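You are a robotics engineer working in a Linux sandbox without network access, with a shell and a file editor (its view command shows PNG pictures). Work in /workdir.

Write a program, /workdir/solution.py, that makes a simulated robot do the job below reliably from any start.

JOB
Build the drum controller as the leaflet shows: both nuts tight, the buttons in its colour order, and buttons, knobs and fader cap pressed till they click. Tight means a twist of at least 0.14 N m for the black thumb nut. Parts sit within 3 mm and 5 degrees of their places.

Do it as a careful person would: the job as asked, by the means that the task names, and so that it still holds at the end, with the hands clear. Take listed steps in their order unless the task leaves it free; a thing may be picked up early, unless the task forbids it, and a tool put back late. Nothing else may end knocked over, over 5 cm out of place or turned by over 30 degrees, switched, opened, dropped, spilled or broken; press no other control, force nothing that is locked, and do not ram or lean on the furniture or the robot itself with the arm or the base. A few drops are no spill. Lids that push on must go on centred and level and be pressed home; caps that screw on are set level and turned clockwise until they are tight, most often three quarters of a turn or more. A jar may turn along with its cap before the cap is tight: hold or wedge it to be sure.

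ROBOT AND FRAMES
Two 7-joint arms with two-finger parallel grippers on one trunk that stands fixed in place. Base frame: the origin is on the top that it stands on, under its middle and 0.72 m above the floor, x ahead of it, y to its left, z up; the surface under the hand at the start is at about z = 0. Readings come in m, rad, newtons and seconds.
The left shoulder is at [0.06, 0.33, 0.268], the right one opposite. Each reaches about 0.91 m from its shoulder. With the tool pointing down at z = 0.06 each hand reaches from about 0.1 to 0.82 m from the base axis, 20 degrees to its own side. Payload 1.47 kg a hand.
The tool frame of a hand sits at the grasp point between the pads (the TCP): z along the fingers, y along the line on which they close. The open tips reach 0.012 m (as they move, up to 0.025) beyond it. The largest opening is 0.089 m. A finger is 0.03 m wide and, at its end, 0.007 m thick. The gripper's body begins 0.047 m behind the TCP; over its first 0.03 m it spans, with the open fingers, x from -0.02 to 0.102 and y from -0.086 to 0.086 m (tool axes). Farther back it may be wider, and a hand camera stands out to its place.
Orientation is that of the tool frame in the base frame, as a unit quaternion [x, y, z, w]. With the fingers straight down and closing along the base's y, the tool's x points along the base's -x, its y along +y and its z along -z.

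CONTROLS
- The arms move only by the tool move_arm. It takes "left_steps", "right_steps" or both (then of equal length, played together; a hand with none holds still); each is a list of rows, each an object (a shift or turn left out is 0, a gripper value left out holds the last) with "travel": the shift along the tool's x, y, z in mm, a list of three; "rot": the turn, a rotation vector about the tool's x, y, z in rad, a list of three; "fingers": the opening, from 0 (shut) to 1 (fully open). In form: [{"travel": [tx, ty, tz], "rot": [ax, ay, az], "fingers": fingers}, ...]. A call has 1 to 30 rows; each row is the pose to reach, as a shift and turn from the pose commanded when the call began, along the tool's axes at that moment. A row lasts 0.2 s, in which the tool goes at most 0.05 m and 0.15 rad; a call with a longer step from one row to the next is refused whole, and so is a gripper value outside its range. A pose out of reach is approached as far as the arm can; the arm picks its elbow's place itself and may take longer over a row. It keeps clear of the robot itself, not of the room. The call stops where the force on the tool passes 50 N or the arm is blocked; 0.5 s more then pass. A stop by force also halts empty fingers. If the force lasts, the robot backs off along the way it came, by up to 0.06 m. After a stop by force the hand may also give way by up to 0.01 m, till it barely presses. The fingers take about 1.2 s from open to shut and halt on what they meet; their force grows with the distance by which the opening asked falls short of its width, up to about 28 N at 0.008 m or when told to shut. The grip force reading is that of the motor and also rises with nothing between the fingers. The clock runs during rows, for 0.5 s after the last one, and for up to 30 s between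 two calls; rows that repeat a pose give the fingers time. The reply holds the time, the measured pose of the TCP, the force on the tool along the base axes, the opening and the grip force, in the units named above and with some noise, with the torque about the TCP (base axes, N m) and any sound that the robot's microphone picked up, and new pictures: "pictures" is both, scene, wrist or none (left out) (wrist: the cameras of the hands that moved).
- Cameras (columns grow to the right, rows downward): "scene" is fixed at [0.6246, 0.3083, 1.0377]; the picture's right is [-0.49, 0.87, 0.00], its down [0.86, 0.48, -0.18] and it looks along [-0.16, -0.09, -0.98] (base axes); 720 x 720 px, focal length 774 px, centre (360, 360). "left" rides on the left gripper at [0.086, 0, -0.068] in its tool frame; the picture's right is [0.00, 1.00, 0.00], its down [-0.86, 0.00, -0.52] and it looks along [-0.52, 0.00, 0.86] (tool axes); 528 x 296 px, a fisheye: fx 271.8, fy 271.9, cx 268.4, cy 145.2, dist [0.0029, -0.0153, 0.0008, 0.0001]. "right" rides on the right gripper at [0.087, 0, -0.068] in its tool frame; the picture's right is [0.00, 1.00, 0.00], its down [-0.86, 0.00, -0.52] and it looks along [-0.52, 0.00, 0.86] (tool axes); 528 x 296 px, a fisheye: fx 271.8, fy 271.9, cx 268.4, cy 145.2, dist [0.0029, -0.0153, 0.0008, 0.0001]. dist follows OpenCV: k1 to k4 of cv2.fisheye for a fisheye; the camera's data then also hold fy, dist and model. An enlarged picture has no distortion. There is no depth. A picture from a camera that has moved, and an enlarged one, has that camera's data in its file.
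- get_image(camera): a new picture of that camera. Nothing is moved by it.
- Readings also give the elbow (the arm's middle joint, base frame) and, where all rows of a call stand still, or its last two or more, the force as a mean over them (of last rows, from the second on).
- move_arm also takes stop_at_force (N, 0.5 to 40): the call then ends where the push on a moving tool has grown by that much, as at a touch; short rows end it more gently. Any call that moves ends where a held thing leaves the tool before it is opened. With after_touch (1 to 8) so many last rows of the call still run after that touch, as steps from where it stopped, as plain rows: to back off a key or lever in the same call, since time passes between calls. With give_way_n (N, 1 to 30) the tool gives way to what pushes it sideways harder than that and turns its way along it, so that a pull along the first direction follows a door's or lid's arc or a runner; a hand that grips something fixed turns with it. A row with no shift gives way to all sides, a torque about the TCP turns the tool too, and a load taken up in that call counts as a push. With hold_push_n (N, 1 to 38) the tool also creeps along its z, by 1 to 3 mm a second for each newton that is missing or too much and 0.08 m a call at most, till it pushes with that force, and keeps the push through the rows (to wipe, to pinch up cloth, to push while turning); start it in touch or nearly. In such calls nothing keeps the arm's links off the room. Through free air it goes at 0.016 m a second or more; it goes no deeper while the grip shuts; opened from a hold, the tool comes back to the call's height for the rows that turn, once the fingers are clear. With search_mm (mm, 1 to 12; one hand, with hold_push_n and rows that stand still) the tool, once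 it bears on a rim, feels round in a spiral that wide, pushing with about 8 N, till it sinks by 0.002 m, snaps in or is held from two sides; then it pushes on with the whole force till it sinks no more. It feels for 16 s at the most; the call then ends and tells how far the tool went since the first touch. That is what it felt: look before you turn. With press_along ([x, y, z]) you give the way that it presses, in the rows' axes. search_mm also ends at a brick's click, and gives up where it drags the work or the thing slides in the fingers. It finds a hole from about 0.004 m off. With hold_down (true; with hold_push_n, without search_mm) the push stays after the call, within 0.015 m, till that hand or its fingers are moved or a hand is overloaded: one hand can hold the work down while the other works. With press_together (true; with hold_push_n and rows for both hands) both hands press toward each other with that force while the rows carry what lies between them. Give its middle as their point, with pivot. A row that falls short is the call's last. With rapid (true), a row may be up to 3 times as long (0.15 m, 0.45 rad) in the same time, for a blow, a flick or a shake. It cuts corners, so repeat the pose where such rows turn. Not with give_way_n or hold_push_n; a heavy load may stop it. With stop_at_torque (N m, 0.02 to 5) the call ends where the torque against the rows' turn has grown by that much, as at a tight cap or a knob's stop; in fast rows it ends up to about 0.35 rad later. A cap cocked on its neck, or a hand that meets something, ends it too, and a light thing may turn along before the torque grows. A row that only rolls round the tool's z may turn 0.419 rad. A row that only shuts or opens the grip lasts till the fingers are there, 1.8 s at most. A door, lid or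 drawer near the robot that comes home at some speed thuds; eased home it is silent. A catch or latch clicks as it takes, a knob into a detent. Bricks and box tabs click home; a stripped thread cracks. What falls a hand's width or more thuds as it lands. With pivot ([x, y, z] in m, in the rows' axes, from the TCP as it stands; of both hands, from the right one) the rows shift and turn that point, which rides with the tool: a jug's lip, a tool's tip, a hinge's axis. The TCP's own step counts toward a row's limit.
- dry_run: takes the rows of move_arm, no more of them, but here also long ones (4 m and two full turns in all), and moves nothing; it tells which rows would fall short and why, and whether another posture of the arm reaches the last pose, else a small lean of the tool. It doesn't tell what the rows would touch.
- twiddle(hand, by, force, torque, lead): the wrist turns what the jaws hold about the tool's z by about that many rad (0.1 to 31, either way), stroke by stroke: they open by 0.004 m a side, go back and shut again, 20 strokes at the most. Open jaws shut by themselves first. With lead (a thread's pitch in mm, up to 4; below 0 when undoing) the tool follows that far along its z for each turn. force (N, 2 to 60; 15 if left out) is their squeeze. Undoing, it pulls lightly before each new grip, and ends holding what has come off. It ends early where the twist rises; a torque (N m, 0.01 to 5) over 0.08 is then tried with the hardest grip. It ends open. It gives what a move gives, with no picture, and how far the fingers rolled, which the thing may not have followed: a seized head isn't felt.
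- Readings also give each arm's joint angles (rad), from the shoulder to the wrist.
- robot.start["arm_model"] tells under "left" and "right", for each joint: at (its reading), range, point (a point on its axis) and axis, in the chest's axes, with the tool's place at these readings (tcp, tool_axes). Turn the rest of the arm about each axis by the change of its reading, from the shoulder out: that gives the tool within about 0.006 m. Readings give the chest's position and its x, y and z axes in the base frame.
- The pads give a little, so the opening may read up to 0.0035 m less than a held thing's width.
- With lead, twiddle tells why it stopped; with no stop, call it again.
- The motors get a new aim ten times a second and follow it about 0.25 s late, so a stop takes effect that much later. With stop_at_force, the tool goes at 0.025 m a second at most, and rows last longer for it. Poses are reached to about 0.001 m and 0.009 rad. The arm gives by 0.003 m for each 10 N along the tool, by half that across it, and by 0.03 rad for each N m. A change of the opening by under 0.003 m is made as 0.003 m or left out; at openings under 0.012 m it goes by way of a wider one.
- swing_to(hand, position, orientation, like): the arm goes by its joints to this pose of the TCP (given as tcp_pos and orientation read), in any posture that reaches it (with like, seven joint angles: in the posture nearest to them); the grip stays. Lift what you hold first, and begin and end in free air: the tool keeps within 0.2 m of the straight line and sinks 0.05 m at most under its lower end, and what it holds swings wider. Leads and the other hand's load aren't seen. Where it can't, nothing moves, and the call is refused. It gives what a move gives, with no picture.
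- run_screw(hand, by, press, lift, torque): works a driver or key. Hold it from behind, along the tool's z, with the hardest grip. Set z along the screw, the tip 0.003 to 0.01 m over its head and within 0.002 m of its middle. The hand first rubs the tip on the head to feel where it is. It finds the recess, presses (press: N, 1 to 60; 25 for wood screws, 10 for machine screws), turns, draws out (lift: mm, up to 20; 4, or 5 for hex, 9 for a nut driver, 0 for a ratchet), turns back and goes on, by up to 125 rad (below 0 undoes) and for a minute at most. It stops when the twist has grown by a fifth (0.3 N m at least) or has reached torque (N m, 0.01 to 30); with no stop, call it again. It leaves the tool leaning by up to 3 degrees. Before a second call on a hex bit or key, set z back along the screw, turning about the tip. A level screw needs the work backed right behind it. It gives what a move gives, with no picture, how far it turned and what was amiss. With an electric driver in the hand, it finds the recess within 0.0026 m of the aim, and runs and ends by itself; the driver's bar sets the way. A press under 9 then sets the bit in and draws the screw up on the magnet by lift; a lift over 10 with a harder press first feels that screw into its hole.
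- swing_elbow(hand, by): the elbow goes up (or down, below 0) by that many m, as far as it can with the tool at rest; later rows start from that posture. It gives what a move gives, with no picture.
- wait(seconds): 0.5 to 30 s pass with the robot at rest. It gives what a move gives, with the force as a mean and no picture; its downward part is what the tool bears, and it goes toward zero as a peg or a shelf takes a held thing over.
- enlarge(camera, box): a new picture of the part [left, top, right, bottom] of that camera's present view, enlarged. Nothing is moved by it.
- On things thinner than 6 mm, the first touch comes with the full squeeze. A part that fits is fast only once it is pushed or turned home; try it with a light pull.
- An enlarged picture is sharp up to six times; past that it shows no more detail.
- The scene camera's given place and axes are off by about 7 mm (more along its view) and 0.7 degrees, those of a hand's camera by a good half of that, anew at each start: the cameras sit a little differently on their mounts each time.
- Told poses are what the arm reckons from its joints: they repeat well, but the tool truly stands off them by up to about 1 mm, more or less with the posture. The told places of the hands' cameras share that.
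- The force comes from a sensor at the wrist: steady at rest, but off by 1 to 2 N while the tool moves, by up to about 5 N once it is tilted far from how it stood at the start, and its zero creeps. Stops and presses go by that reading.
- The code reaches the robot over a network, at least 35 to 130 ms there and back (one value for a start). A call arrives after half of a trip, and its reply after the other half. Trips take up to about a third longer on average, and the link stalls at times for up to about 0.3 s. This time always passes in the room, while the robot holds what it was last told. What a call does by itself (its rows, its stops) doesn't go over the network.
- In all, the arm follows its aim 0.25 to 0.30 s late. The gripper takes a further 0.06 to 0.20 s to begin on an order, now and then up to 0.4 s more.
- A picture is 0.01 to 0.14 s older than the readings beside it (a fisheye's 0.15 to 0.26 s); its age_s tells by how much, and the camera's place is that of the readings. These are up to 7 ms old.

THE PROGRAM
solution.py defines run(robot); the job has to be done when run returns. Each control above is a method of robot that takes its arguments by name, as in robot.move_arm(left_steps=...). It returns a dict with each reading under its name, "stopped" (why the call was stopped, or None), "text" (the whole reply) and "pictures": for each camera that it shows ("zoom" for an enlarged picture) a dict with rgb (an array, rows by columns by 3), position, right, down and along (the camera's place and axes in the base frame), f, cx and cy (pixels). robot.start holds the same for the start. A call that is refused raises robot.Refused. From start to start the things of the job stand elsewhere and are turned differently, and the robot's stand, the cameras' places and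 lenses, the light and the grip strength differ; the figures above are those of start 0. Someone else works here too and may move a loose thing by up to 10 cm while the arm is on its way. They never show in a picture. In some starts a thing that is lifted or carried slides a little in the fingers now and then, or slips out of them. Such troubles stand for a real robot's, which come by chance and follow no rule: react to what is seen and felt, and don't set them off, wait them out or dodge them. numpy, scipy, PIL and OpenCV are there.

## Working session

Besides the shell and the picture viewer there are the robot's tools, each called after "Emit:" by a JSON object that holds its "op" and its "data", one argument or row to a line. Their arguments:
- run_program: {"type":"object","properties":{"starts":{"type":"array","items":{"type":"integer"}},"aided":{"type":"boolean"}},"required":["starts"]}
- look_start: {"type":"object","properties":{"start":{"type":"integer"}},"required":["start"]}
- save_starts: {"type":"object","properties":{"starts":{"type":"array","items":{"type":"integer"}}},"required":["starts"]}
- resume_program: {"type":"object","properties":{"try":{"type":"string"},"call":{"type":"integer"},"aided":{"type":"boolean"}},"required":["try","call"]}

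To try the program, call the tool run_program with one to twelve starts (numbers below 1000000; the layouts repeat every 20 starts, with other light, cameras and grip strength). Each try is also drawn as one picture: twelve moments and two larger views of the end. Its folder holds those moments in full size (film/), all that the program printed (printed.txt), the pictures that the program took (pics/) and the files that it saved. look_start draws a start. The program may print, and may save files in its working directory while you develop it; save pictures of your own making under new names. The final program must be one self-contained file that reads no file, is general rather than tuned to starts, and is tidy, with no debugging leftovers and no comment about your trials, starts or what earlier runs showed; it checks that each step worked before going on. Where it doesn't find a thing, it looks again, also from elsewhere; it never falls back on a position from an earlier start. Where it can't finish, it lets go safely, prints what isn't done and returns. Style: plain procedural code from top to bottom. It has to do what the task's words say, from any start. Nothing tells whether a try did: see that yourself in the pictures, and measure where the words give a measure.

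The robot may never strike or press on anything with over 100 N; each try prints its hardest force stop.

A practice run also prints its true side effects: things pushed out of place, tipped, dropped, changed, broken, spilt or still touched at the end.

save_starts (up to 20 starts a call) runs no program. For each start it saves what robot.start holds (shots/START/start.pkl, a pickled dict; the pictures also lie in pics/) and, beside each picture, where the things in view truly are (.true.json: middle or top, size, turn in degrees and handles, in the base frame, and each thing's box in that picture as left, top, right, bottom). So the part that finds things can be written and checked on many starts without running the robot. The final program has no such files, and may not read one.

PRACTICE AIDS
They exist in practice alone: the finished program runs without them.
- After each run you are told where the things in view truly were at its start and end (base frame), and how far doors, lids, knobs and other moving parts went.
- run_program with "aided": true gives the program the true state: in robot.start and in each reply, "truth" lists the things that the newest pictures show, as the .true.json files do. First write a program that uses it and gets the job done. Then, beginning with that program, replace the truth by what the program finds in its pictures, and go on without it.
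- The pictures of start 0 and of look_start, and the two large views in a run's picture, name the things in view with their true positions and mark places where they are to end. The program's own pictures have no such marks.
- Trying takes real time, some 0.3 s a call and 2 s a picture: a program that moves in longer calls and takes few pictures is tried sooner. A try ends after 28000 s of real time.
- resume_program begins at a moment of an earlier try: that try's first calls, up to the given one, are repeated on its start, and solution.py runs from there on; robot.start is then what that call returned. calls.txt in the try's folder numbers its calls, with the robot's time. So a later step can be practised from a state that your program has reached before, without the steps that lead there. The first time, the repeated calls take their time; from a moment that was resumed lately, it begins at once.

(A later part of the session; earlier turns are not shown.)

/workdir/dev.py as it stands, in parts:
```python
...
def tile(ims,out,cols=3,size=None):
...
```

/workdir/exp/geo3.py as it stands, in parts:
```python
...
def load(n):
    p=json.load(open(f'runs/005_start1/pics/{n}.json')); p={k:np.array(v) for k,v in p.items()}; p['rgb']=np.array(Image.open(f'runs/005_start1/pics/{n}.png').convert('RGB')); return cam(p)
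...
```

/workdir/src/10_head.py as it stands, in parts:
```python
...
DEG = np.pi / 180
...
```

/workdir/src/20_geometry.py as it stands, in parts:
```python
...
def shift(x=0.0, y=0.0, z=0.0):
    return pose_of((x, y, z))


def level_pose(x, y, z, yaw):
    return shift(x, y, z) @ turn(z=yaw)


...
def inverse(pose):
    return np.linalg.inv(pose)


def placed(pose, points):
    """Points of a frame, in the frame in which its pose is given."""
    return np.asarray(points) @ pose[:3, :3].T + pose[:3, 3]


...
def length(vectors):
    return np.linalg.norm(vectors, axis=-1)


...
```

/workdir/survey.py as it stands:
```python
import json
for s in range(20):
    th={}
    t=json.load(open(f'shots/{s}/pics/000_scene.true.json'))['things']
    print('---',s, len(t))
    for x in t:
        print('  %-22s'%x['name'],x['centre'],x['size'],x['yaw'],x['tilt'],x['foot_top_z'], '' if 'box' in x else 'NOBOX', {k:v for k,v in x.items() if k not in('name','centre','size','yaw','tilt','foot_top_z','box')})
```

```bash
cd /workdir && cat src/60_assembly.py src/70_parts.py src/90_run.py exp/collect.py devlib.py dev.py build.sh
```

```text
# ---------------------------------------------------------------- finding the large things

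def blueness(view):
    return 100 * np.log((view.rgb[..., 2] + 8) / (view.rgb[..., 0] + 8))


def rectangle_edge(half, step):
    """Points on a rectangle's sides and their inward normals."""
    points, normals = [], []
    for axis in (0, 1):
        along = np.arange(-half[1 - axis] + step, half[1 - axis] - step / 2, step)
        for side in (-1, 1):
            points += [np.roll((side * half[axis], a), axis) for a in along]
            normals += [np.roll((-side, 0), axis)] * len(along)
    return np.array(points), np.array(normals, float)


def flat_outline(points, normals):
    """The outline of a flat figure, in the form that fit_outline asks for."""
    along = normals[:, ::-1] * [1, -1]

    def outline(view, pose):
        spots, ahead, inside = (project(view, placed(pose, at_height(points + 1e-4 * step, 0)))
                                for step in (0, along, normals))
        across = unit(ahead - spots)[:, ::-1] * [1, -1]
        across *= np.sign(np.sum(across * (inside - spots), 1))[:, None]
        return placed(pose, at_height(points, 0)), across
    return outline


def find_board(view):
    """The rough pose of the blue work board, its y axis toward the leaflet, or None."""
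    step = 4 * MM
    grid = grid_on(shift(0.55, 0.2, BOARD_TOP), (0.6, 0.5), step)
    blue = np.nan_to_num(flattened(view, blueness(view), grid), nan=-99) > 12
    blue = ndimage.binary_opening(ndimage.binary_closing(blue, iterations=1))
    labels, count = ndimage.label(blue)
    if count == 0:
        return None
    largest = labels == np.argmax(np.bincount(labels[blue]))
    middle, sides, angle = cv2.minAreaRect(grid[largest][:, :2].astype(np.float32))
    if abs(max(sides) - 2 * BOARD_HALF[0]) > 0.08 or abs(min(sides) - 2 * BOARD_HALF[1]) > 0.06:
        return None
    yaw = angle * DEG + (sides[0] < sides[1]) * np.pi / 2
    return level_pose(*middle, BOARD_TOP, yaw + np.pi * (np.cos(yaw) > 0))


def ring_response(view, grid):
    """How much the circuit board looks like a contact ring around each point of a grid."""
    step = length(grid[0, 1] - grid[0, 0])
    radii = length(grid_on(np.eye(4), (0.01, 0.01), step))
    template = np.clip((0.85 * MM - np.abs(radii - 6.35 * MM)) / step + 0.5, 0, 1)
    template += np.clip((2 * MM - radii) / step + 0.5, 0, 1)
    yellow = np.nan_to_num(flattened(view, view.rgb[..., 0] - 0.6 * view.rgb[..., 2], grid))
    yellow += (np.indices(yellow.shape).sum(0) % 2).astype(np.float32) * 4
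    match = cv2.matchTemplate(yellow, template.astype(np.float32), cv2.TM_CCOEFF_NORMED)
    return np.pad(match, len(template) // 2)


def find_rings(view, around, half):
    """The middles of the contact rings in view within so much of a point."""
    grid = grid_on(shift(*around[:2], CIRCUIT_TOP), (half, half), 0.4 * MM)
    match = ring_response(view, grid)
    rings = []
    for row, column in np.argwhere((match == ndimage.maximum_filter(match, 31)) & (match > 0.6)):
        ring = grid[row, column].copy()
        for axis, (a, b, c) in enumerate((match[row, column - 1:column + 2], match[row - 1:row + 2, column])):
            ring[axis] += 0.4 * MM * 0.5 * (c - a) / max(2 * b - a - c, 1e-6)
        rings.append(ring)
    return np.reshape(rings, (-1, 3))


def greenness_at(view, points):
    rgb = sample(view.rgb, project(view, points)[:, None])[:, 0] + 8
    return np.nansum(np.log(rgb[:, 1] / rgb[:, 0]) > 0.03)


def find_case(view, around, half=0.16):
    """The pose of the open case from its contact rings, and the rings that belong to it."""
    rings = find_rings(view, around, half)
    circuit = at_height([(x, y) for x in np.linspace(-0.07, 0.07, 8) for y in (0.017, 0.025)],
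                        CIRCUIT_TOP - CASE_TOP)
    best, most = (None, [], []), 5
    for a in rings:
        for b in rings[np.abs(length(rings - a) - 0.042) < 2.5 * MM]:
            for hole in BUTTON_HOLES:
                case = level_pose(*a[:2], CASE_TOP, np.arctan2(*(b - a)[1::-1])) @ shift(*-hole)
                gaps = length(placed(case, at_height(BUTTON_HOLES, 0))[:, None, :2] - rings[:, :2])
                found = gaps.min(1) < 5 * MM
                if found.sum() >= 5:
                    merit = found.sum() + greenness_at(view, placed(case, circuit)) / 8
                    if merit > most:
                        best, most = (case, np.flatnonzero(found), rings[gaps.argmin(1)[found]]), merit
    case, numbers, rings = best
    if case is not None:
        model, seen = BUTTON_HOLES[numbers] @ [1, 1j], rings[:, :2] @ [1, 1j]
        yaw = np.angle(np.vdot(model - model.mean(), seen - seen.mean()))
        middle = seen.mean() - np.exp(1j * yaw) * model.mean()
        case = level_pose(middle.real, middle.imag, CASE_TOP, yaw)
    return case, numbers, rings


def solve_calibration(sightings, case):
    """The camera's true place on its mount and the case's pose, from rings seen in several
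    views, and how far the rings are then off in each view."""
    def poses(x):
        return shift(*x[:3]) @ turn(*x[3:6]), nudged(case, np.array([*x[6:9], 0, 0, x[9]]))

    def gaps(x):
        correction, pose = poses(x)
        rings = placed(pose, at_height(BUTTON_HOLES, CIRCUIT_TOP - CASE_TOP))
        for view, _, _ in sightings:
            view.pose = view.told @ correction
        return [(project(view, rings[numbers]) - pixels) / pixels_per_metre(view, pose[:3, 3])
                for view, numbers, pixels in sightings]

    def residuals(x):
        views = [np.vstack([(gap - gap.mean(0)) / (0.06 * MM), gap.mean(0) / (0.2 * MM)]) for gap in gaps(x)]
        return np.hstack([np.vstack(views).ravel(), x[:3] / 0.004, x[3:6] / 0.007, x[8] / (0.5 * MM)])

    x = least_squares(residuals, np.zeros(10), x_scale=MM, loss="soft_l1").x
    return (*poses(x), np.array([length(gap).mean() for gap in gaps(x)]))


def calibrate_camera(job):
    """Looks at the case's contact rings from all round to learn how the camera sits."""
    middle = placed(job.case, (0, -0.023, CIRCUIT_TOP - CASE_TOP))
    outward = np.arctan2(*(middle - job.arm.point[0])[1::-1])
    sightings = []
    for yaw, lean, distance in ((-130, 0, 0.2), (-65, 0, 0.2), (0, 0, 0.2), (0, -20, 0.22),
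                                (65, 0, 0.2), (130, 0, 0.2), (90, 0, 0.3)):
        try:
            go_to_best(job, looking_poses(job, middle, distance, [outward + yaw * DEG], [lean * DEG]))
        except Trouble:
            continue
        view = hand_view(job, middle, 0.085)
        case, numbers, rings = find_case(view, middle, 0.1)
        if case is None or length(case[:3, 3] - job.case[:3, 3]) > 0.02:
            continue
        sightings.append((view, numbers, project(view, rings)))
    if len(sightings) < 5:
        raise Trouble("the contact rings were seen too seldom")
    correction, case, gaps = solve_calibration(sightings, job.case)
    if gaps.max() > 1.2 * MM:
        raise Trouble("the views of the contact rings disagree")
    job.correction, job.case = correction, level_pose(*case[:2, 3], CASE_TOP, yaw_of(case))


def plate_edge(open_holes=range(8), small_holes=(), rim=True):
    """Points on the edges of the plate's face and normals that point onto the face."""
    pieces = [rectangle_edge(PLATE_HALF, 5 * MM)] * rim
    pieces += [(BUTTON_HOLES[i] + 0.0121 * circle(28), circle(28)) for i in open_holes]
    pieces += [(middle + radius * circle(14), circle(14)) for middle, radius in small_holes]
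    return np.vstack([p[0] for p in pieces]), np.vstack([p[1] for p in pieces])


def search_plate(view, around, half, yaws, edge):
    """The level pose near a point at which the plate's edges best match the picture."""
    step = 1.5 * MM
    grid = grid_on(shift(*around), (half + 0.14, half + 0.14), step)
    red = flattened(view, np.where(view.hidden, np.nan, np.log(view.rgb[..., 0] + 10)), grid)
    slopes = np.nan_to_num(np.dstack([ndimage.gaussian_filter(red, 1.0, order=order, truncate=2)
                                      for order in ((0, 1), (1, 0))]))
    slopes = (slopes / (length(slopes)[..., None] + 0.03)).astype(np.float32)
    size, most, best = round(0.14 / step), -np.inf, None
    for yaw in yaws:
        points, normals = (vectors @ turn(z=yaw)[:2, :2].T for vectors in edge)
        kernel = np.zeros((2 * size + 1, 2 * size + 1, 2), np.float32)
        np.add.at(kernel, tuple(np.round(points / step).astype(int).T[::-1] + size), normals)
        _, merit, _, (column, row) = cv2.minMaxLoc(cv2.matchTemplate(slopes, kernel, cv2.TM_CCORR))
        if merit > most:
            most, best = merit, level_pose(*grid[row + size, column + size], yaw)
    return best


def fit_plate(views, plate, edge, leeway=LEVEL, reaches=(3 * MM, 2 * MM, MM, 0.7 * MM)):
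    sights = [(view, view.rgb[..., 0]) for view in views]
    return fit_outline(plate, sights, flat_outline(*edge), reaches, leeway)


def part_solids(part):
    return [cylinder(part.pose, 0.015, 0, 0.031)]


def new_job(robot):
    job = SimpleNamespace(robot=robot, reading=robot.start, arm=read_arm(robot.start, "left"),
                          correction=np.eye(4), board=None, leaflet=None, case=None, plate=None,
                          parts=[], fitted=[])
    job.aim = tool_pose(job)
    job.mount = inverse(job.aim) @ camera_pose(robot.start["pictures"]["left"])
    return job


import pickle, time
def pack(v,tag,**k):
    return dict(told=v.told,pose=v.pose,focal=v.focal,centre=v.centre,rgb=v.rgb.astype(np.uint8),hidden=np.packbits(getattr(v,'hidden',np.zeros(v.rgb.shape[:2],bool))),tag=tag,**k)
def run(robot):
    np.set_printoptions(precision=4,suppress=True,linewidth=150)
    t0=time.time()
    job=new_job(robot); D=[]; T=robot.start['truth']
    park_right_arm(job); set_fingers(job,0.0)
    v=scene_view(job); D.append(pack(v,'scene'))
    job.board=find_board(v); job.leaflet=job.board@shift(0,0.165,-BOARD_TOP)
    L=[t for t in T if t['name']=='leaflet'][0]; Lp=level_pose(*L['centre'][:2],0,L['yaw']*DEG)
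    D.append(pack(enlarged(job,'scene',project(v,placed(Lp,(0.13,-0.06,0.05))),70,np.eye(4)),'leaflet'))
    look_down_at(job,job.board[:3,3],0.33)
    v=hand_view(job,job.board[:3,3],0.17); D.append(pack(v,'first'))
    job.case,n,_=find_case(v,job.board[:3,3]); print('case',job.case[:3,3],yaw_of(job.case)/DEG,n)
    orig=solve_calibration
    def spy(s,c):
        r=orig(s,c); print('calib',r[0][:3,3]*1000,rotation_vector(r[0][:3,:3])*1000,'case',r[1][:3,3],yaw_of(r[1])/DEG,'gaps',r[2]*1000,[len(x[1]) for x in s])
        for v,n,p in s: D.append(pack(v,'calib',numbers=n,pixels=p))
        return r
    globals()['solve_calibration']=spy
    calibrate_camera(job)
    print('time',time.time()-t0)
    for x in (-0.27,-0.07,0.13,0.31):
        P=placed(job.board,(x,-0.02,0))
        look_down_at(job,P,0.33)
        D.append(pack(hand_view(job,P,0.2),'wide'))
        for y in(-0.09,0.09): D.append(pack(hand_view(job,placed(job.board,(x,y-0.02,0)),0.135),'survey'))
    pl=[t for t in T if t['name']=='face plate'][0]
    P=np.array([*pl['centre'][:2],0.025]); look_down_at(job,P,0.24); D.append(pack(hand_view(job,P,0.12),'plate'))
    board=[t for t in job.reading['truth'] if 'board' in t['name']]
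    set_fingers(job,0.04)
    seen=set()
    for i,t in enumerate(T):
        if t['size'][0]>0.05: continue
        odd=t['tilt']>5 or t['foot_top_z'][0]<0.005
        if not odd and t['name'] in seen: continue
        seen.add(t['name'])
        P=np.array(t['centre'])
        try:
            look_down_at(job,P,0.17)
            D.append(pack(hand_view(job,P,0.035),'close',thing=i,tool=tool_pose(job)))
            if t['tilt']>5 or 'cap' in t['name']:
                y=yaw_of(tool_pose(job))
                go_to_best(job,looking_poses(job,P,0.17,y+np.radians([50,70,90,-50,-70,-90]),np.radians([-15,0,-30])))
                D.append(pack(hand_view(job,P,0.035),'close',thing=i,tool=tool_pose(job)))
        except Trouble as e: print('trouble',t['name'],t['centre'],e)
    pickle.dump(dict(views=D,truth=T,board=board,correction=job.correction,case=job.case,mount=job.mount),open('data.pkl','wb'))
    print('time',time.time()-t0)
import glob,time
from dev import *
for f in sorted(glob.glob('/workdir/src/*.py')): exec(compile(open(f).read(),f,'exec'))
import pickle, numpy as np, cv2, json
from PIL import Image
np.set_printoptions(precision=4, suppress=True, linewidth=160)
def tile(ims,out,cols=3,size=None):
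    if size: ims=[cv2.resize(im,(size,int(size*im.shape[0]/im.shape[1])),interpolation=cv2.INTER_AREA) for im in ims]
    ims=[np.dstack([i]*3) if i.ndim==2 else i for i in ims]
    h=max(i.shape[0] for i in ims);w=max(i.shape[1] for i in ims)
    rows=(len(ims)+cols-1)//cols
    S=np.zeros((h*rows,w*cols,3),np.uint8)
    for k,im in enumerate(ims): S[(k//cols)*h:(k//cols)*h+im.shape[0],(k%cols)*w:(k%cols)*w+im.shape[1]]=im
    Image.fromarray(S).save('/workdir/pics/'+out,quality=92)
#!/bin/bash
cd /workdir; cat src/*.py "$@" > solution.py; python3 -m py_compile solution.py
```

```bash
cd /workdir && python3 survey.py | head -150; ls runs; cat shots/0/pics/*scene*.true.json | head -c 3000
```

```text
--- 0 16
  controller case        [0.51, 0.133, 0.035] [0.23, 0.15, 0.051] 175.0 0 [0.009, 0.06]  {}
  face plate             [0.771, 0.11, 0.038] [0.226, 0.146, 0.03] 175.0 0 [0.023, 0.054]  {}
  black thumb nut        [0.326, 0.337, 0.011] [0.022, 0.022, 0.014] 176.0 90 [-0.003, 0.024] NOBOX {}
  black thumb nut        [0.352, 0.123, 0.016] [0.022, 0.022, 0.014] 65.0 0 [0.009, 0.023]  {}
  red drum button        [0.467, 0.297, 0.024] [0.029, 0.029, 0.03] -108.0 0 [0.009, 0.04]  {}
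  red drum button        [0.798, 0.261, 0.024] [0.029, 0.029, 0.03] -152.0 0 [0.009, 0.04]  {}
  yellow drum button     [0.308, 0.209, 0.024] [0.029, 0.029, 0.03] 6.0 0 [0.009, 0.04]  {}
  white drum button      [0.642, 0.274, 0.024] [0.029, 0.029, 0.03] 155.0 0 [0.009, 0.04]  {}
  blue drum button       [0.588, 0.287, 0.024] [0.029, 0.029, 0.03] 10.0 0 [0.009, 0.04]  {}
  green drum button      [0.384, 0.289, 0.024] [0.029, 0.029, 0.03] 21.0 0 [0.009, 0.04]  {}
  green drum button      [0.695, 0.278, 0.024] [0.029, 0.029, 0.03] -141.0 0 [0.009, 0.04]  {}
  white drum button      [0.512, 0.266, 0.024] [0.029, 0.029, 0.03] 175.0 0 [0.009, 0.04]  {}
  orange encoder knob    [0.208, 0.117, 0.018] [0.02, 0.02, 0.017] 126.0 0 [0.009, 0.026]  {}
  orange encoder knob    [0.236, 0.231, 0.018] [0.02, 0.02, 0.017] 108.0 0 [0.009, 0.026]  {}
  fader cap              [0.355, 0.04, 0.017] [0.014, 0.022, 0.015] -129.0 0 [0.009, 0.024]  {}
  leaflet                [0.387, -0.169, 0.133] [0.42, 0.193, 0.265] 169.0 0 [0.0, 0.265]  {}
--- 1 16
  controller case        [0.465, 0.163, 0.035] [0.23, 0.15, 0.051] 179.0 0 [0.009, 0.06]  {}
  face plate             [0.727, 0.161, 0.038] [0.226, 0.146, 0.03] 179.0 0 [0.023, 0.054]  {}
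  black thumb nut        [0.235, 0.294, 0.016] [0.022, 0.022, 0.014] 99.0 0 [0.009, 0.023]  {}
  black thumb nut        [0.244, 0.178, 0.016] [0.022, 0.022, 0.014] -133.0 0 [0.009, 0.023]  {}
  red drum button        [0.396, 0.297, 0.024] [0.029, 0.029, 0.03] 179.0 0 [0.009, 0.04]  {}
  red drum button        [0.738, 0.272, 0.024] [0.029, 0.029, 0.03] 113.0 0 [0.009, 0.04]  {}
  yellow drum button     [0.181, 0.329, 0.024] [0.029, 0.029, 0.03] -144.0 0 [0.009, 0.04]  {}
  white drum button      [0.531, 0.367, 0.014] [0.029, 0.029, 0.03] -173.0 82 [-0.008, 0.036]  {}
  blue drum button       [0.585, 0.273, 0.024] [0.029, 0.029, 0.03] 66.0 0 [0.009, 0.04]  {}
  green drum button      [0.111, 0.169, 0.015] [0.029, 0.029, 0.03] 58.0 0 [0.0, 0.031]  {}
  green drum button      [0.519, 0.284, 0.024] [0.029, 0.029, 0.03] 74.0 0 [0.009, 0.04]  {}
  white drum button      [0.756, 0.327, 0.024] [0.029, 0.029, 0.03] 163.0 0 [0.009, 0.04]  {}
  orange encoder knob    [0.188, 0.251, 0.018] [0.02, 0.02, 0.017] -104.0 0 [0.009, 0.026]  {}
  orange encoder knob    [0.445, 0.303, 0.018] [0.02, 0.02, 0.017] 1.0 0 [0.009, 0.026]  {}
  fader cap              [0.334, 0.027, 0.011] [0.014, 0.022, 0.015] -34.0 18 [0.0, 0.022]  {}
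  leaflet                [0.586, -0.125, 0.133] [0.42, 0.193, 0.265] -178.0 0 [0.0, 0.265]  {}
--- 2 16
  controller case        [0.492, 0.131, 0.035] [0.23, 0.15, 0.051] -104.0 0 [0.009, 0.06]  {}
  face plate             [0.713, 0.113, 0.038] [0.226, 0.146, 0.03] 171.0 0 [0.023, 0.054]  {}
  black thumb nut        [0.149, 0.245, 0.011] [0.022, 0.022, 0.014] 81.0 90 [-0.005, 0.026]  {}
  black thumb nut        [0.254, 0.153, 0.016] [0.022, 0.022, 0.014] -6.0 0 [0.009, 0.023]  {}
  red drum button        [0.264, 0.234, 0.024] [0.029, 0.029, 0.03] 117.0 0 [0.009, 0.04]  {}
  red drum button        [0.752, 0.255, 0.024] [0.029, 0.029, 0.03] 134.0 0 [0.009, 0.04]  {}
  yellow drum button     [0.322, 0.304, 0.024] [0.029, 0.029, 0.03] 19.0 0 [0.009, 0.04]  {}
  white drum button      [0.387, 0.22, 0.024] [0.029, 0.029, 0.03] -45.0 0 [0.009, 0.04]  {}
  blue drum button       [0.651, 0.273, 0.024] [0.029, 0.029, 0.03] 62.0 0 [0.009, 0.04]  {}
  green drum button      [0.22, 0.3, 0.024] [0.029, 0.029, 0.03] -129.0 0 [0.009, 0.04]  {}
  green drum button      [0.517, 0.34, 0.014] [0.029, 0.029, 0.03] -176.0 82 [-0.005, 0.033]  {}
  white drum button      [0.467, 0.289, 0.024] [0.029, 0.029, 0.03] 171.0 0 [0.009, 0.04]  {}
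  orange encoder knob    [0.35, 0.162, 0.018] [0.02, 0.02, 0.017] -79.0 0 [0.009, 0.026]  {}
  orange encoder knob    [0.263, 0.355, 0.018] [0.02, 0.02, 0.017] -179.0 0 [0.009, 0.026]  {}
  fader cap              [0.346, 0.072, 0.017] [0.014, 0.022, 0.015] -139.0 0 [0.009, 0.024]  {}
  leaflet                [0.569, -0.16, 0.133] [0.42, 0.193, 0.265] 165.0 0 [0.0, 0.265]  {}
--- 3 16
  controller case        [0.513, 0.127, 0.035] [0.23, 0.15, 0.051] 174.0 0 [0.009, 0.06]  {}
  face plate             [0.773, 0.098, 0.038] [0.226, 0.146, 0.03] 174.0 0 [0.023, 0.054]  {}
  black thumb nut        [0.335, 0.265, 0.016] [0.022, 0.022, 0.014] -47.0 0 [0.009, 0.023]  {}
  black thumb nut        [0.193, 0.22, 0.007] [0.022, 0.022, 0.014] 104.0 0 [0.0, 0.014]  {}
  red drum button        [0.479, 0.254, 0.024] [0.029, 0.029, 0.03] 0.0 0 [0.009, 0.04]  {}
  red drum button        [0.864, 0.199, 0.024] [0.029, 0.029, 0.03] -162.0 0 [0.009, 0.04]  {}
  yellow drum button     [0.217, 0.129, 0.024] [0.029, 0.029, 0.03] 165.0 0 [0.009, 0.04]  {}
  white drum button      [0.752, 0.244, 0.024] [0.029, 0.029, 0.03] 68.0 0 [0.009, 0.04]  {}
  blue drum button       [0.577, 0.254, 0.024] [0.029, 0.029, 0.03] 174.0 0 [0.009, 0.04]  {}
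  green drum button      [0.273, 0.183, 0.024] [0.029, 0.029, 0.03] -173.0 0 [0.009, 0.04]  {}
  green drum button      [0.68, 0.256, 0.024] [0.029, 0.029, 0.03] -10.0 0 [0.009, 0.04]  {}
  white drum button      [0.23, 0.276, 0.024] [0.029, 0.029, 0.03] 55.0 0 [0.009, 0.04]  {}
  orange encoder knob    [0.374, 0.182, 0.018] [0.02, 0.02, 0.017] -156.0 0 [0.009, 0.026]  {}
  orange encoder knob    [0.27, 0.321, 0.018] [0.02, 0.02, 0.017] 110.0 0 [0.009, 0.026]  {}
  fader cap              [0.442, 0.03, 0.017] [0.014, 0.022, 0.015] 47.0 0 [0.009, 0.024]  {}
  leaflet                [0.481, -0.151, 0.133] [0.42, 0.193, 0.265] -179.0 0 [0.0, 0.265]  {}
--- 4 16
  controller case        [0.447, 0.228, 0.035] [0.23, 0.15, 0.051] -179.0 0 [0.009, 0.06]  {}
  face plate             [0.709, 0.234, 0.038] [0.226, 0.146, 0.03] -179.0 0 [0.023, 0.054]  {}
  black thumb nut        [0.168, 0.351, 0.016] [0.022, 0.022, 0.014] 179.0 0 [0.009, 0.023]  {}
  black thumb nut        [0.245, 0.387, 0.016] [0.022, 0.022, 0.014] 121.0 0 [0.009, 0.023]  {}
  red drum button        [0.63, 0.35, 0.024] [0.029, 0.029, 0.03] 0.0 0 [0.009, 0.04]  {}
  red drum button        [0.599, 0.424, 0.014] [0.029, 0.029, 0.03] 3.0 82 [-0.008, 0.036]  {}
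  yellow drum button     [0.321, 0.357, 0.024] [0.029, 0.029, 0.03] 97.0 0 [0.009, 0.04]  {}
  white drum button      [0.518, 0.339, 0.024] [0.029, 0.029, 0.03] -143.0 0 [0.009, 0.04]  {}
  blue drum button       [0.313, 0.419, 0.014] [0.029, 0.029, 0.03] -143.0 82 [-0.005, 0.033]  {}
  green drum button      [0.403, 0.431, 0.014] [0.029, 0.029, 0.03] 142.0 82 [-0.005, 0.033]  {}
  green drum button      [0.676, 0.432, 0.014] [0.029, 0.029, 0.03] -170.0 82 [-0.008, 0.036]  {}
  white drum button      [0.237, 0.242, 0.024] [0.029, 0.029, 0.03] 5.0 0 [0.009, 0.04]  {}
  orange encoder knob    [0.214, 0.329, 0.018] [0.02, 0.02, 0.017] -87.0 0 [0.009, 0.026]  {}
  orange encoder knob    [0.174, 0.19, 0.018] [0.02, 0.02, 0.017] 66.0 0 [0.009, 0.026]  {}
  fader cap              [0.318, 0.123, 0.017] [0.014, 0.022, 0.015] 43.0 0 [0.009, 0.024]  {}
  leaflet                [0.544, -0.064, 0.133] [0.42, 0.193, 0.265] -177.0 0 [0.0, 0.265]  {}
--- 5 16
  controller case        [0.492, 0.161, 0.035] [0.23, 0.15, 0.051] 177.0 0 [0.009, 0.06]  {}
  face plate             [0.753, 0.15, 0.038] [0.226, 0.146, 0.03] 177.0 0 [0.023, 0.054]  {}
  black thumb nut        [0.287, 0.268, 0.016] [0.022, 0.022, 0.014] 119.0 0 [0.009, 0.023]  {}
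  black thumb nut        [0.229, 0.169, 0.016] [0.022, 0.022, 0.014] 35.0 0 [0.009, 0.023]  {}
  red drum button        [0.309, 0.15, 0.024] [0.029, 0.029, 0.03] -59.0 0 [0.009, 0.04]  {}
  red drum button        [0.77, 0.257, 0.024] [0.029, 0.029, 0.03] -94.0 0 [0.009, 0.04]  {}
  yellow drum button     [0.211, 0.245, 0.024] [0.029, 0.029, 0.03] 76.0 0 [0.009, 0.04]  {}
  white drum button      [0.558, 0.279, 0.024] [0.029, 0.029, 0.03] 180.0 0 [0.009, 0.04]  {}
  blue drum button       [0.438, 0.363, 0.014] [0.029, 0.029, 0.03] 108.0 81 [-0.003, 0.031]  {}
  green drum button      [0.217, 0.293, 0.024] [0.029, 0.029, 0.03] -174.0 0 [0.009, 0.04]  {}
  green drum button      [0.618, 0.36, 0.014] [0.029, 0.029, 0.03] 167.0 82 [-0.008, 0.036]  {}
  white drum button      [0.664, 0.352, 0.014] [0.029, 0.029, 0.03] -168.0 82 [-0.008, 0.036]  {}
  orange encoder knob    [0.327, 0.228, 0.018] [0.02, 0.02, 0.017] 165.0 0 [0.009, 0.026]  {}
  orange encoder knob    [0.403, 0.354, 0.01] [0.02, 0.02, 0.017] 1.0 90 [-0.004, 0.024]  {}
  fader cap              [0.427, 0.053, 0.017] [0.014, 0.022, 0.015] -105.0 0 [0.009, 0.024]  {}
  leaflet                [0.492, -0.129, 0.133] [0.42, 0.193, 0.265] 163.0 0 [0.0, 0.265]  {}
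--- 6 16
  controller case        [0.469, 0.222, 0.035] [0.23, 0.15, 0.051] -175.0 0 [0.009, 0.06]  {}
  face plate             [0.73, 0.245, 0.038] [0.226, 0.146, 0.03] -175.0 0 [0.023, 0.054]  {}
  black thumb nut        [0.207, 0.195, 0.016] [0.022, 0.022, 0.014] 27.0 0 [0.009, 0.023]  {}
  black thumb nut        [0.177, 0.33, 0.016] [0.022, 0.022, 0.014] -146.0 0 [0.009, 0.023] NOBOX {}
  red drum button        [0.381, 0.406, 0.014] [0.029, 0.029, 0.03] -165.0 82 [-0.008, 0.036]  {}
  red drum button        [0.671, 0.357, 0.024] [0.029, 0.029, 0.03] -170.0 0 [0.009, 0.04]  {}
  yellow drum button     [0.298, 0.215, 0.024] [0.029, 0.029, 0.03] 99.0 0 [0.009, 0.04]  {}
  white drum button      [0.589, 0.338, 0.024] [0.029, 0.029, 0.03] 82.0 0 [0.009, 0.04]  {}
  blue drum button       [0.707, 0.41, 0.024] [0.029, 0.029, 0.03] -78.0 0 [0.009, 0.04]  {}
  green drum button      [0.181, 0.271, 0.024] [0.029, 0.029, 0.03] -155.0 0 [0.009, 0.04]  {}
  green drum button      [0.741, 0.355, 0.024] [0.029, 0.029, 0.03] -139.0 0 [0.009, 0.04]  {}
  white drum button      [0.532, 0.424, 0.014] [0.029, 0.029, 0.03] -26.0 82 [-0.005, 0.033]  {}
  orange encoder knob    [0.226, 0.299, 0.018] [0.02, 0.02, 0.017] -33.0 0 [0.009, 0.026]  {}
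  orange encoder knob    [0.24, 0.262, 0.018] [0.02, 0.02, 0.017] -98.0 0 [0.009, 0.026]  {}
  fader cap              [0.401, 0.104, 0.017] [0.014, 0.022, 0.015] -132.0 0 [0.009, 0.024]  {}
  leaflet                [0.518, -0.048, 0.133] [0.42, 0.193, 0.265] -167.0 0 [0.0, 0.265]  {}
--- 7 16
  controller case        [0.489, 0.215, 0.035] [0.23, 0.15, 0.051] -175.0 0 [0.009, 0.06]  {}
  face plate             [0.75, 0.237, 0.038] [0.226, 0.146, 0.03] -175.0 0 [0.023, 0.054]  {}
  black thumb nut        [0.314, 0.255, 0.016] [0.022, 0.022, 0.014] -175.0 0 [0.009, 0.023]  {}
  black thumb nut        [0.155, 0.229, 0.007] [0.022, 0.022, 0.014] -150.0 0 [0.0, 0.014]  {}
  red drum button        [0.318, 0.206, 0.024] [0.029, 0.029, 0.03] -127.0 0 [0.009, 0.04]  {}
  red drum button        [0.753, 0.405, 0.024] [0.029, 0.029, 0.03] 107.0 0 [0.009, 0.04]  {}
  yellow drum button     [0.251, 0.354, 0.024] [0.029, 0.029, 0.03] 54.0 0 [0.009, 0.04]  {}
  white drum button      [0.468, 0.384, 0.024] [0.029, 0.029, 0.03] 156.0 0 [0.009, 0.04]  {}
  blue drum button       [0.292, 0.296, 0.024] [0.029, 0.029, 0.03] 94.0 0 [0.009, 0.04]  {}
  green drum button      [0.409, 0.409, 0.014] [0.029, 0.029, 0.03] 12.0 81 [-0.006, 0.034]  {}
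  green drum button      [0.77, 0.349, 0.024] [0.029, 0.029, 0.03] -128.0 0 [0.009, 0.04]  {}
  white drum button      [0.644, 0.368, 0.024] [0.029, 0.029, 0.03] 145.0 0 [0.009, 0.04]  {}
  orange encoder knob    [0.512, 0.407, 0.009] [0.02, 0.02, 0.017] 97.0 0 [0.0, 0.017]  {}
  orange encoder knob    [0.238, 0.17, 0.018] [0.02, 0.02, 0.017] -25.0 0 [0.009, 0.026]  {}
  fader cap              [0.354, 0.097, 0.017] [0.014, 0.022, 0.015] -113.0 0 [0.009, 0.024]  {}
  leaflet                [0.616, -0.057, 0.133] [0.42, 0.193, 0.265] -170.0 0 [0.0, 0.265]  {}
--- 8 16
  controller case        [0.524, 0.14, 0.035] [0.23, 0.15, 0.051] 172.0 0 [0.009, 0.06]  {}
  face plate             [0.783, 0.103, 0.038] [0.226, 0.146, 0.03] 172.0 0 [0.023, 0.054]  {}
  black thumb nut        [0.277, 0.315, 0.016] [0.022, 0.022, 0.014] -132.0 0 [0.009, 0.023]  {}
  black thumb nut        [0.48, 0.338, 0.011] [0.022, 0.022, 0.014] 175.0 90 [-0.003, 0.024]  {}
  red drum button        [0.393, 0.312, 0.024] [0.029, 0.029, 0.03] 77.0 0 [0.009, 0.04]  {}
  red drum button        [0.808, 0.217, 0.024] [0.029, 0.029, 0.03] -119.0 0 [0.009, 0.04]  {}
  yellow drum button     [0.258, 0.146, 0.024] [0.029, 0.029, 0.03] -5.0 0 [0.009, 0.04]  {}
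  white drum button      [0.647, 0.243, 0.024] [0.029, 0.029, 0.03] 103.0 0 [0.009, 0.04]  {}
  blue drum button       [0.604, 0.281, 0.024] [0.029, 0.029, 0.03] 175.0 0 [0.009, 0.04]  {}
  green drum button      [0.723, 0.318, 0.014] [0.029, 0.029, 0.03] 172.0 82 [-0.005, 0.033]  {}
  green drum button      [0.868, 0.26, 0.024] [0.029, 0.029, 0.03] -89.0 0 [0.009, 0.04]  {}
  white drum button      [0.546, 0.3, 0.024] [0.029, 0.029, 0.03] 170.0 0 [0.009, 0.04]  {}
  orange encoder knob    [0.369, 0.26, 0.018] [0.02, 0.02, 0.017] 61.0 0 [0.009, 0.026]  {}
002_start1
004_start1
005_start1
006_start1
007_start1
008_start16
009_start16
{"time_s": 0.0, "things": [{"name": "controller case", "centre": [0.51, 0.133, 0.035], "size": [0.23, 0.15, 0.051], "yaw": 175.0, "tilt": 0, "foot_top_z": [0.009, 0.06], "box": [192, 259, 388, 466]}, {"name": "face plate", "centre": [0.771, 0.11, 0.038], "size": [0.226, 0.146, 0.03], "yaw": 175.0, "tilt": 0, "foot_top_z": [0.023, 0.054], "box": [71, 423, 271, 639]}, {"name": "black thumb nut", "centre": [0.326, 0.337, 0.011], "size": [0.022, 0.022, 0.014], "yaw": 176.0, "tilt": 90, "foot_top_z": [-0.003, 0.024]}, {"name": "black thumb nut", "centre": [0.352, 0.123, 0.016], "size": [0.022, 0.022, 0.014], "yaw": 65.0, "tilt": 0, "foot_top_z": [0.009, 0.023], "box": [337, 252, 354, 270]}, {"name": "red drum button", "centre": [0.467, 0.297, 0.024], "size": [0.029, 0.029, 0.03], "yaw": -108.0, "tilt": 0, "foot_top_z": [0.009, 0.04], "box": [405, 384, 427, 406]}, {"name": "red drum button", "centre": [0.798, 0.261, 0.024], "size": [0.029, 0.029, 0.03], "yaw": -152.0, "tilt": 0, "foot_top_z": [0.009, 0.04], "box": [251, 596, 274, 621]}, {"name": "yellow drum button", "centre": [0.308, 0.209, 0.024], "size": [0.029, 0.029, 0.03], "yaw": 6.0, "tilt":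 0, "foot_top_z": [0.009, 0.04], "box": [406, 252, 427, 275]}, {"name": "white drum button", "centre": [0.642, 0.274, 0.024], "size": [0.029, 0.029, 0.03], "yaw": 155.0, "tilt": 0, "foot_top_z": [0.009, 0.04], "box": [323, 492, 345, 515]}, {"name": "blue drum button", "centre": [0.588, 0.287, 0.024], "size": [0.029, 0.029, 0.03], "yaw": 10.0, "tilt": 0, "foot_top_z": [0.009, 0.04], "box": [353, 460, 375, 483]}, {"name": "green drum button", "centre": [0.384, 0.289, 0.024], "size": [0.029, 0.029, 0.03], "yaw": 21.0, "tilt": 0, "foot_top_z": [0.009, 0.04], "box": [430, 328, 452, 350]}, {"name": "green drum button", "centre": [0.695, 0.278, 0.024], "size": [0.029, 0.029, 0.03], "yaw": -141.0, "tilt": 0, "foot_top_z": [0.009, 0.04], "box": [304, 530, 327, 553]}, {"name": "white drum button", "centre": [0.512, 0.266, 0.024], "size": [0.029, 0.029, 0.03], "yaw": 175.0, "tilt": 0, "foot_top_z": [0.009, 0.04], "box": [368, 402, 390, 424]}, {"name": "orange encoder knob", "centre": [0.208, 0.117, 0.018], "size": [0.02, 0.02, 0.017], "yaw": 126.0, "tilt": 0, "foot_top_z": [0.009, 0.026], "box": [385, 165, 400, 183]}, {"name": "orange encoder knob", "centre": [0.236, 0.231, 0.018], "size": [0.02, 0.02, 0.017], "yaw": 108.0, "tilt": 0, "foot_top_z": [0.009, 0.026], "box": [447, 220, 463, 238]}, {"name": "fader cap", "centre": [0.355, 0.04, 0.017], "size": [0.014, 0.022, 0.015], "yaw": -129.0, "tilt": 0, "foot_top_z": [0.009, 0.024], "box": [283, 226, 302, 244]}, {"name": "leaflet", "centre": [0.387, -0.169, 0.133], "size": [0.42, 0.193, 0.265], "yaw": 169.0, "tilt": 0, "foot_top_z": [0.0, 0.265], "box": [0, 0, 304, 339]}]}Traceback (most recent call last):
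  File "/workdir/survey.py", line 7, in <module>
    print('  %-22s'%x['name'],x['centre'],x['size'],x['yaw'],x['tilt'],x['foot_top_z'], '' if 'box' in x else 'NOBOX', {k:v for k,v in x.items() if k not in('name','centre','size','yaw','tilt','foot_top_z','box')})
    ~~~~~^^^^^^^^^^^^^^^^^^^^^^^^^^^^^^^^^^^^^^^^^^^^^^^^^^^^^^^^^^^^^^^^^^^^^^^^^^^^^^^^^^^^^^^^^^^^^^^^^^^^^^^^^^^^^^^^^^^^^^^^^^^^^^^^^^^^^^^^^^^^^^^^^^^^^^^^^^^^^^^^^^^^^^^^^^^^^^^^^^^^^^^^^^^^^^^^^^^^^^^^^^^^^
BrokenPipeError: [Errno 32] Broken pipe
```

View /workdir/start0/pics/000_scene.png

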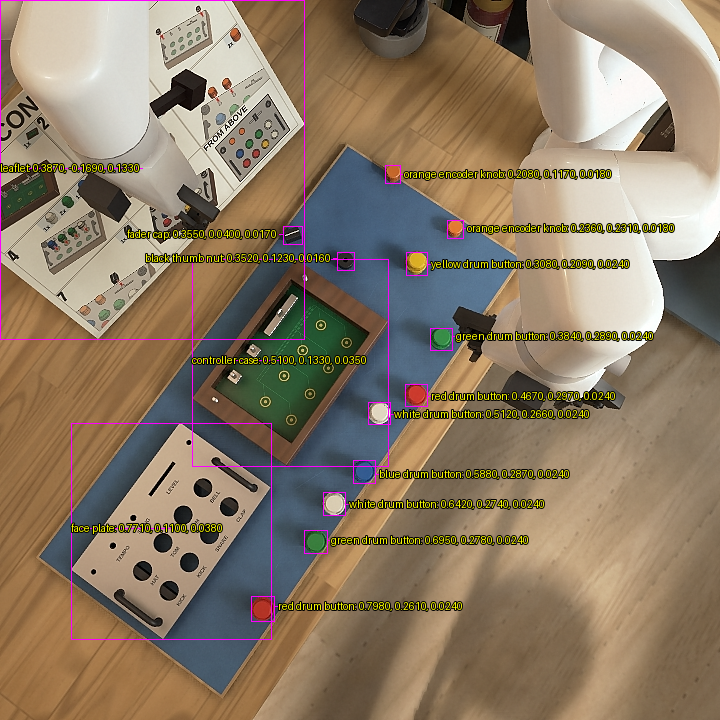

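```bash
cd /workdir && cat > exp/odd.py <<'EOF'
from devlib import *
for s in range(20):
    f=glob.glob(f'shots/{s}/pics/*scene*.true.json')[0]
    T=json.load(open(f))['things']
    pl=[t for t in T if t['name']=='face plate'][0]
    B=level_pose(*pl['centre'][:2],0,pl['yaw']*DEG)@shift(0.218,-0.023)
    out=[]
    for t in T:
        if t['size'][0]>0.05: continue
        p=placed(inverse(B),t['centre'])
        r=length(np.array(t['centre'][:2])-[0.06,0.33])
        if t['tilt']>3 or t['foot_top_z'][0]<0.005 or r<0.21 or r>0.72:
            out.append('%s[%d,%d z%d t%d y%d r%.2f]'%(t['name'].replace(' drum button','').replace('black thumb ','').replace('orange encoder ',''),p[0]*1e3,p[1]*1e3,p[2]*1e3,t['tilt'],(t['yaw']-pl['yaw']+180)%360-180,r))
    print(s,len(T),' '.join(out))
EOF
python3 exp/odd.py 2>&1 || (cp exp/odd.py /tmp/odd.py; cd /workdir; python3 - < exp/odd.py); cat exp/geo1.py exp/geo3.py
```

```text
0 16 nut[245,-164 z11 t90 y1 r0.27] red[-231,-129 z24 t0 y33 r0.74] knob[325,-50 z18 t0 y-67 r0.20]
1 16 nut[276,-101 z16 t0 y-80 r0.18] yellow[330,-135 z24 t0 y37 r0.12] white[-18,-179 z14 t82 y8 r0.47] green[398,25 z15 t0 y-121 r0.17] knob[322,-57 z18 t0 y77 r0.15] fader cap[172,163 z11 t18 y147 r0.41]
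2 16 nut[359,-19 z11 t90 y-90 r0.12] green[298,-84 z24 t0 y60 r0.16] green[11,-170 z14 t82 y13 r0.46] knob[264,-145 z18 t0 y10 r0.20]
3 16 nut[371,-37 z7 t0 y-70 r0.17] red[-297,-86 z24 t0 y24 r0.81] white[340,-97 z24 t0 y-119 r0.18]
4 16 nut[320,-103 z16 t0 y-2 r0.11] nut[243,-138 z16 t0 y-60 r0.19] red[-111,-168 z14 t82 y-178 r0.55] blue[174,-168 z14 t82 y36 r0.27] green[84,-179 z14 t82 y-39 r0.36] green[-188,-175 z14 t82 y9 r0.62] white[253,6 z24 t0 y-176 r0.20] knob[275,-80 z18 t0 y92 r0.15] knob[317,57 z18 t0 y-115 r0.18]
5 16 yellow[328,-43 z24 t0 y-101 r0.17] blue[107,-173 z14 t81 y-69 r0.38] green[324,-91 z24 t0 y9 r0.16] green[-72,-179 z14 t82 y-10 r0.56] white[-118,-174 z14 t82 y15 r0.60] knob[142,-162 z10 t90 y-176 r0.34]
6 16 nut[307,27 z16 t0 y-158 r0.20] nut[325,-109 z16 t0 y29 r0.12] red[115,-167 z14 t82 y10 r0.33] green[326,-50 z24 t0 y20 r0.13] white[-36,-172 z14 t82 y149 r0.48] knob[279,-74 z18 t0 y142 r0.17] knob[268,-36 z18 t0 y77 r0.19]
7 16 nut[375,-20 z7 t0 y25 r0.14] yellow[268,-137 z24 t0 y-131 r0.19] green[106,-178 z14 t81 y-173 r0.36] knob[4,-167 z9 t0 y-88 r0.46]
8 16 nut[114,-167 z11 t90 y3 r0.42] red[-226,-93 z24 t0 y69 r0.76] green[-128,-181 z14 t82 y0 r0.66] green[-280,-144 z24 t0 y99 r0.81]
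9 16 red[112,-172 z14 t82 y165 r0.40] red[-255,-111 z24 t0 y80 r0.77] yellow[339,-102 z24 t0 y31 r0.18] knob[288,-177 z10 t86 y7 r0.22]
10 16 red[256,-177 z14 t82 y-10 r0.21] red[10,-173 z15 t0 y-160 r0.46] yellow[343,9 z24 t0 y168 r0.19] white[-58,-167 z14 t82 y168 r0.53] green[-294,-86 z24 t0 y-36 r0.76] knob[169,-172 z10 t90 y2 r0.30] knob[335,-60 z18 t0 y-87 r0.15]
11 16 red[-221,-178 z14 t82 y169 r0.72] yellow[323,-110 z24 t0 y64 r0.17] white[73,-179 z14 t81 y-167 r0.43] knob[319,-56 z18 t0 y-151 r0.19] knob[390,9 z9 t0 y36 r0.17] fader cap[164,158 z11 t24 y-180 r0.44]
12 16 nut[319,-112 z16 t0 y-175 r0.14] nut[331,-3 z16 t0 y36 r0.19] red[-29,-181 z14 t81 y162 r0.49] red[-208,-177 z14 t81 y45 r0.67] green[277,-148 z24 t0 y84 r0.18] knob[309,-55 z18 t0 y121 r0.17]
13 16 red[-223,-104 z24 t0 y-51 r0.79] blue[-288,-99 z24 t0 y106 r0.85] fader cap[165,177 z8 t180 y-109 r0.47]
14 16 nut[342,-49 z16 t0 y36 r0.16] white[-261,-114 z24 t0 y82 r0.75] green[174,-170 z14 t82 y-172 r0.32] green[27,-174 z14 t81 y-167 r0.46] knob[399,48 z9 t0 y109 r0.19]
15 16 nut[343,-63 z16 t0 y-90 r0.17] white[-60,-178 z14 t82 y-35 r0.57] green[-193,-170 z14 t82 y12 r0.70] knob[328,-23 z18 t0 y-93 r0.20]
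16 16 nut[195,-168 z11 t90 y-1 r0.24] nut[359,45 z11 t90 y-82 r0.17] red[265,-53 z24 t0 y-32 r0.17] yellow[319,-170 z14 t81 y-172 r0.13] white[107,-180 z14 t81 y170 r0.33] blue[-65,-168 z14 t82 y-36 r0.50] white[266,-103 z24 t0 y-83 r0.16] knob[311,-11 z18 t0 y157 r0.15] fader cap[147,161 z7 t90 y-46 r0.39]
17 16 nut[291,-71 z16 t0 y-124 r0.17] nut[276,-180 z7 t180 y-13 r0.20] yellow[315,-20 z24 t0 y-50 r0.17] white[-177,-176 z14 t81 y4 r0.64] blue[-41,-175 z14 t82 y173 r0.51] green[-282,-126 z24 t0 y5 r0.74] knob[398,-26 z9 t0 y-122 r0.11]
18 16 red[314,-127 z24 t0 y-71 r0.18] blue[-96,-176 z14 t82 y144 r0.59] green[145,-175 z15 t0 y-41 r0.35] knob[6,-169 z9 t0 y147 r0.49] knob[361,-22 z10 t86 y96 r0.19]
19 16 nut[83,-162 z9 t29 y-7 r0.41] nut[260,-168 z7 t0 y140 r0.24] red[304,-63 z24 t0 y-129 r0.20] blue[-118,-180 z14 t82 y-5 r0.62] green[-264,-168 z14 t82 y178 r0.76] knob[194,-177 z10 t86 y-14 r0.31] knob[329,-5 z18 t0 y25 r0.20]
import sys; sys.path.insert(0,'/workdir')
from dev import *
from scipy.spatial.transform import Rotation as Rot
from scipy.optimize import least_squares
from scipy import ndimage as ndi
P=pickle.load(open('runs/006_start1/geo.pkl','rb'))
def cam(p,d=np.zeros(6)):
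    R=np.stack([p['right'],p['down'],p['along']],1)
    return dict(p=p['position']+R@d[:3],R=R@Rot.from_rotvec(d[3:]).as_matrix(),f=p['f'],c=np.array([p['cx'],p['cy']]),rgb=p['rgb'])
def proj(c,X):
    Y=(X-c['p'])@c['R']; return c['c']+c['f']*Y[...,:2]/Y[...,2:]
def rect(c,o,ex,ey,w,h,res):
    u,v=np.meshgrid((np.arange(w)-w/2)*res,(np.arange(h)-h/2)*res)
    uv=proj(c,o+u[...,None]*ex+v[...,None]*ey).astype(np.float32)-0.5
    return cv2.remap(c['rgb'],uv[...,0],uv[...,1],cv2.INTER_LINEAR)
if __name__=='__main__':
    obs=[]
    res=0.00025
    yy,xx=np.mgrid[-40:41,-40:41]; r=np.hypot(xx,yy)*res
    T=(((r>0.0055)&(r<0.0072))|(r<0.002)).astype(np.float32)
    o=np.array([0.465,0.163,0.025]);ex=np.array([1.,0,0]);ey=np.array([0,1.,0])
    for i,p in enumerate(P):
        if p['tag']!='case': continue
        c=cam(p); im=rect(c,o,ex,ey,1000,700,res).astype(np.float32)
        m=cv2.matchTemplate(im[...,0]-0.5*im[...,2],T,cv2.TM_CCOEFF_NORMED)
        pk=np.argwhere((m==ndi.maximum_filter(m,41))&(m>0.55))
        pts=[]
        for y,x in pk:
            dx=0.5*(m[y,x-1]-m[y,x+1])/(m[y,x-1]+m[y,x+1]-2*m[y,x]); dy=0.5*(m[y-1,x]-m[y+1,x])/(m[y-1,x]+m[y+1,x]-2*m[y,x])
            X=o+ex*(x+dx+40-500)*res+ey*(y+dy+40-350)*res
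            k=int(np.round((X[0]-0.465)/0.042+1.5))+4*int(X[1]>0.186)
            obs.append((i,k,proj(c,X))); pts.append(X)
        print(i,len(pk),np.mean(pts,0),m.max())
    def f(x,sel):
        return np.concatenate([(proj(cam(P[i],x[:6]),np.r_[x[7+2*k:9+2*k],x[6]])-uv) for i,k,uv in obs if sel(i)])
    x0=np.r_[np.zeros(6),0.025,np.ravel([[0.465+0.042*(k%4-1.5),0.17+0.042*(k//4)] for k in range(8)])]
    for name,sel in(('all',lambda i:True),('first5',lambda i:i<5),('first8',lambda i:i<12)):
        s=least_squares(f,x0,args=(sel,),x_scale=0.001); x=s.x
        print(name,'rms px',np.sqrt(np.mean(s.fun**2)),'d',x[:6]*1000,'z',x[6]); 
        if name=='all':
            print(x[7:].reshape(-1,2)); np.save('exp/d1.npy',x[:6])
            for i in sorted({o[0] for o in obs}): print(i,f(x,lambda j:j==i).reshape(-1,2).mean(0),f(x,lambda j:j==i).reshape(-1,2).std(0))
from geo1 import *
def load(n):
    p=json.load(open(f'runs/005_start1/pics/{n}.json')); p={k:np.array(v) for k,v in p.items()}; p['rgb']=np.array(Image.open(f'runs/005_start1/pics/{n}.png').convert('RGB')); return cam(p)
out=[]
for n,o,z,x in(('026_zoom',[0.5997,0.2502,0.2497],[0.985,0,-0.1723],[0,-1,0]),('019_zoom',[0.6002,0.2504,0.2495],[0.9839,0,-0.1788],[0,-1,0])):
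    z=np.array(z);x=np.array(x,float);res=0.0004
    im=rect(load(n),np.array(o)-0.11*z,z,x,760,600,res)
    for k in range(-13,3):
        u=int(380+(k*0.02+0.11)/res); cv2.line(im,(u,0),(u,600),(0,255,255) if k else (255,0,255),1); cv2.putText(im,str(k*20),(u+2,12),0,0.35,(0,0,0))
    for k in range(-6,7):
        v=int(300+k*0.02/res); cv2.line(im,(0,v),(760,v),(0,255,255) if k else (255,0,255),1); cv2.putText(im,str(k*20),(2,v-2),0,0.35,(0,0,0))
    out.append(im)
tile(out,'a.jpg',2)
```

```bash
cd /workdir && cat > exp/geo4.py <<'EOF'
import sys; sys.path.insert(0,'/workdir')
from devlib import *
D=pickle.load(open('runs/009_start16/data.pkl','rb'))
def unpack(d):
    v=SimpleNamespace(**d); v.rgb=d['rgb'].astype(np.float32); v.hidden=np.unpackbits(d['hidden'])[:v.rgb.shape[0]*v.rgb.shape[1]].reshape(v.rgb.shape[:2])>0
    return v
V=[unpack(d) for d in D['views']]
print([(i,v.tag) for i,v in enumerate(V)])
case=D['case']
tile([v.rgb.astype(np.uint8) for v in V if v.tag=='calib'][:6],'a.jpg',3,440)
EOF
python3 exp/geo4.py
```

```text
[(0, 'scene'), (1, 'leaflet'), (2, 'first'), (3, 'calib'), (4, 'calib'), (5, 'calib'), (6, 'calib'), (7, 'calib'), (8, 'calib'), (9, 'calib'), (10, 'wide'), (11, 'survey'), (12, 'survey'), (13, 'wide'), (14, 'survey'), (15, 'survey'), (16, 'wide'), (17, 'survey'), (18, 'survey'), (19, 'wide'), (20, 'survey'), (21, 'survey'), (22, 'plate'), (23, 'close'), (24, 'close'), (25, 'close'), (26, 'close'), (27, 'close'), (28, 'close'), (29, 'close'), (30, 'close'), (31, 'close'), (32, 'close'), (33, 'close'), (34, 'close'), (35, 'close'), (36, 'close')]
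```

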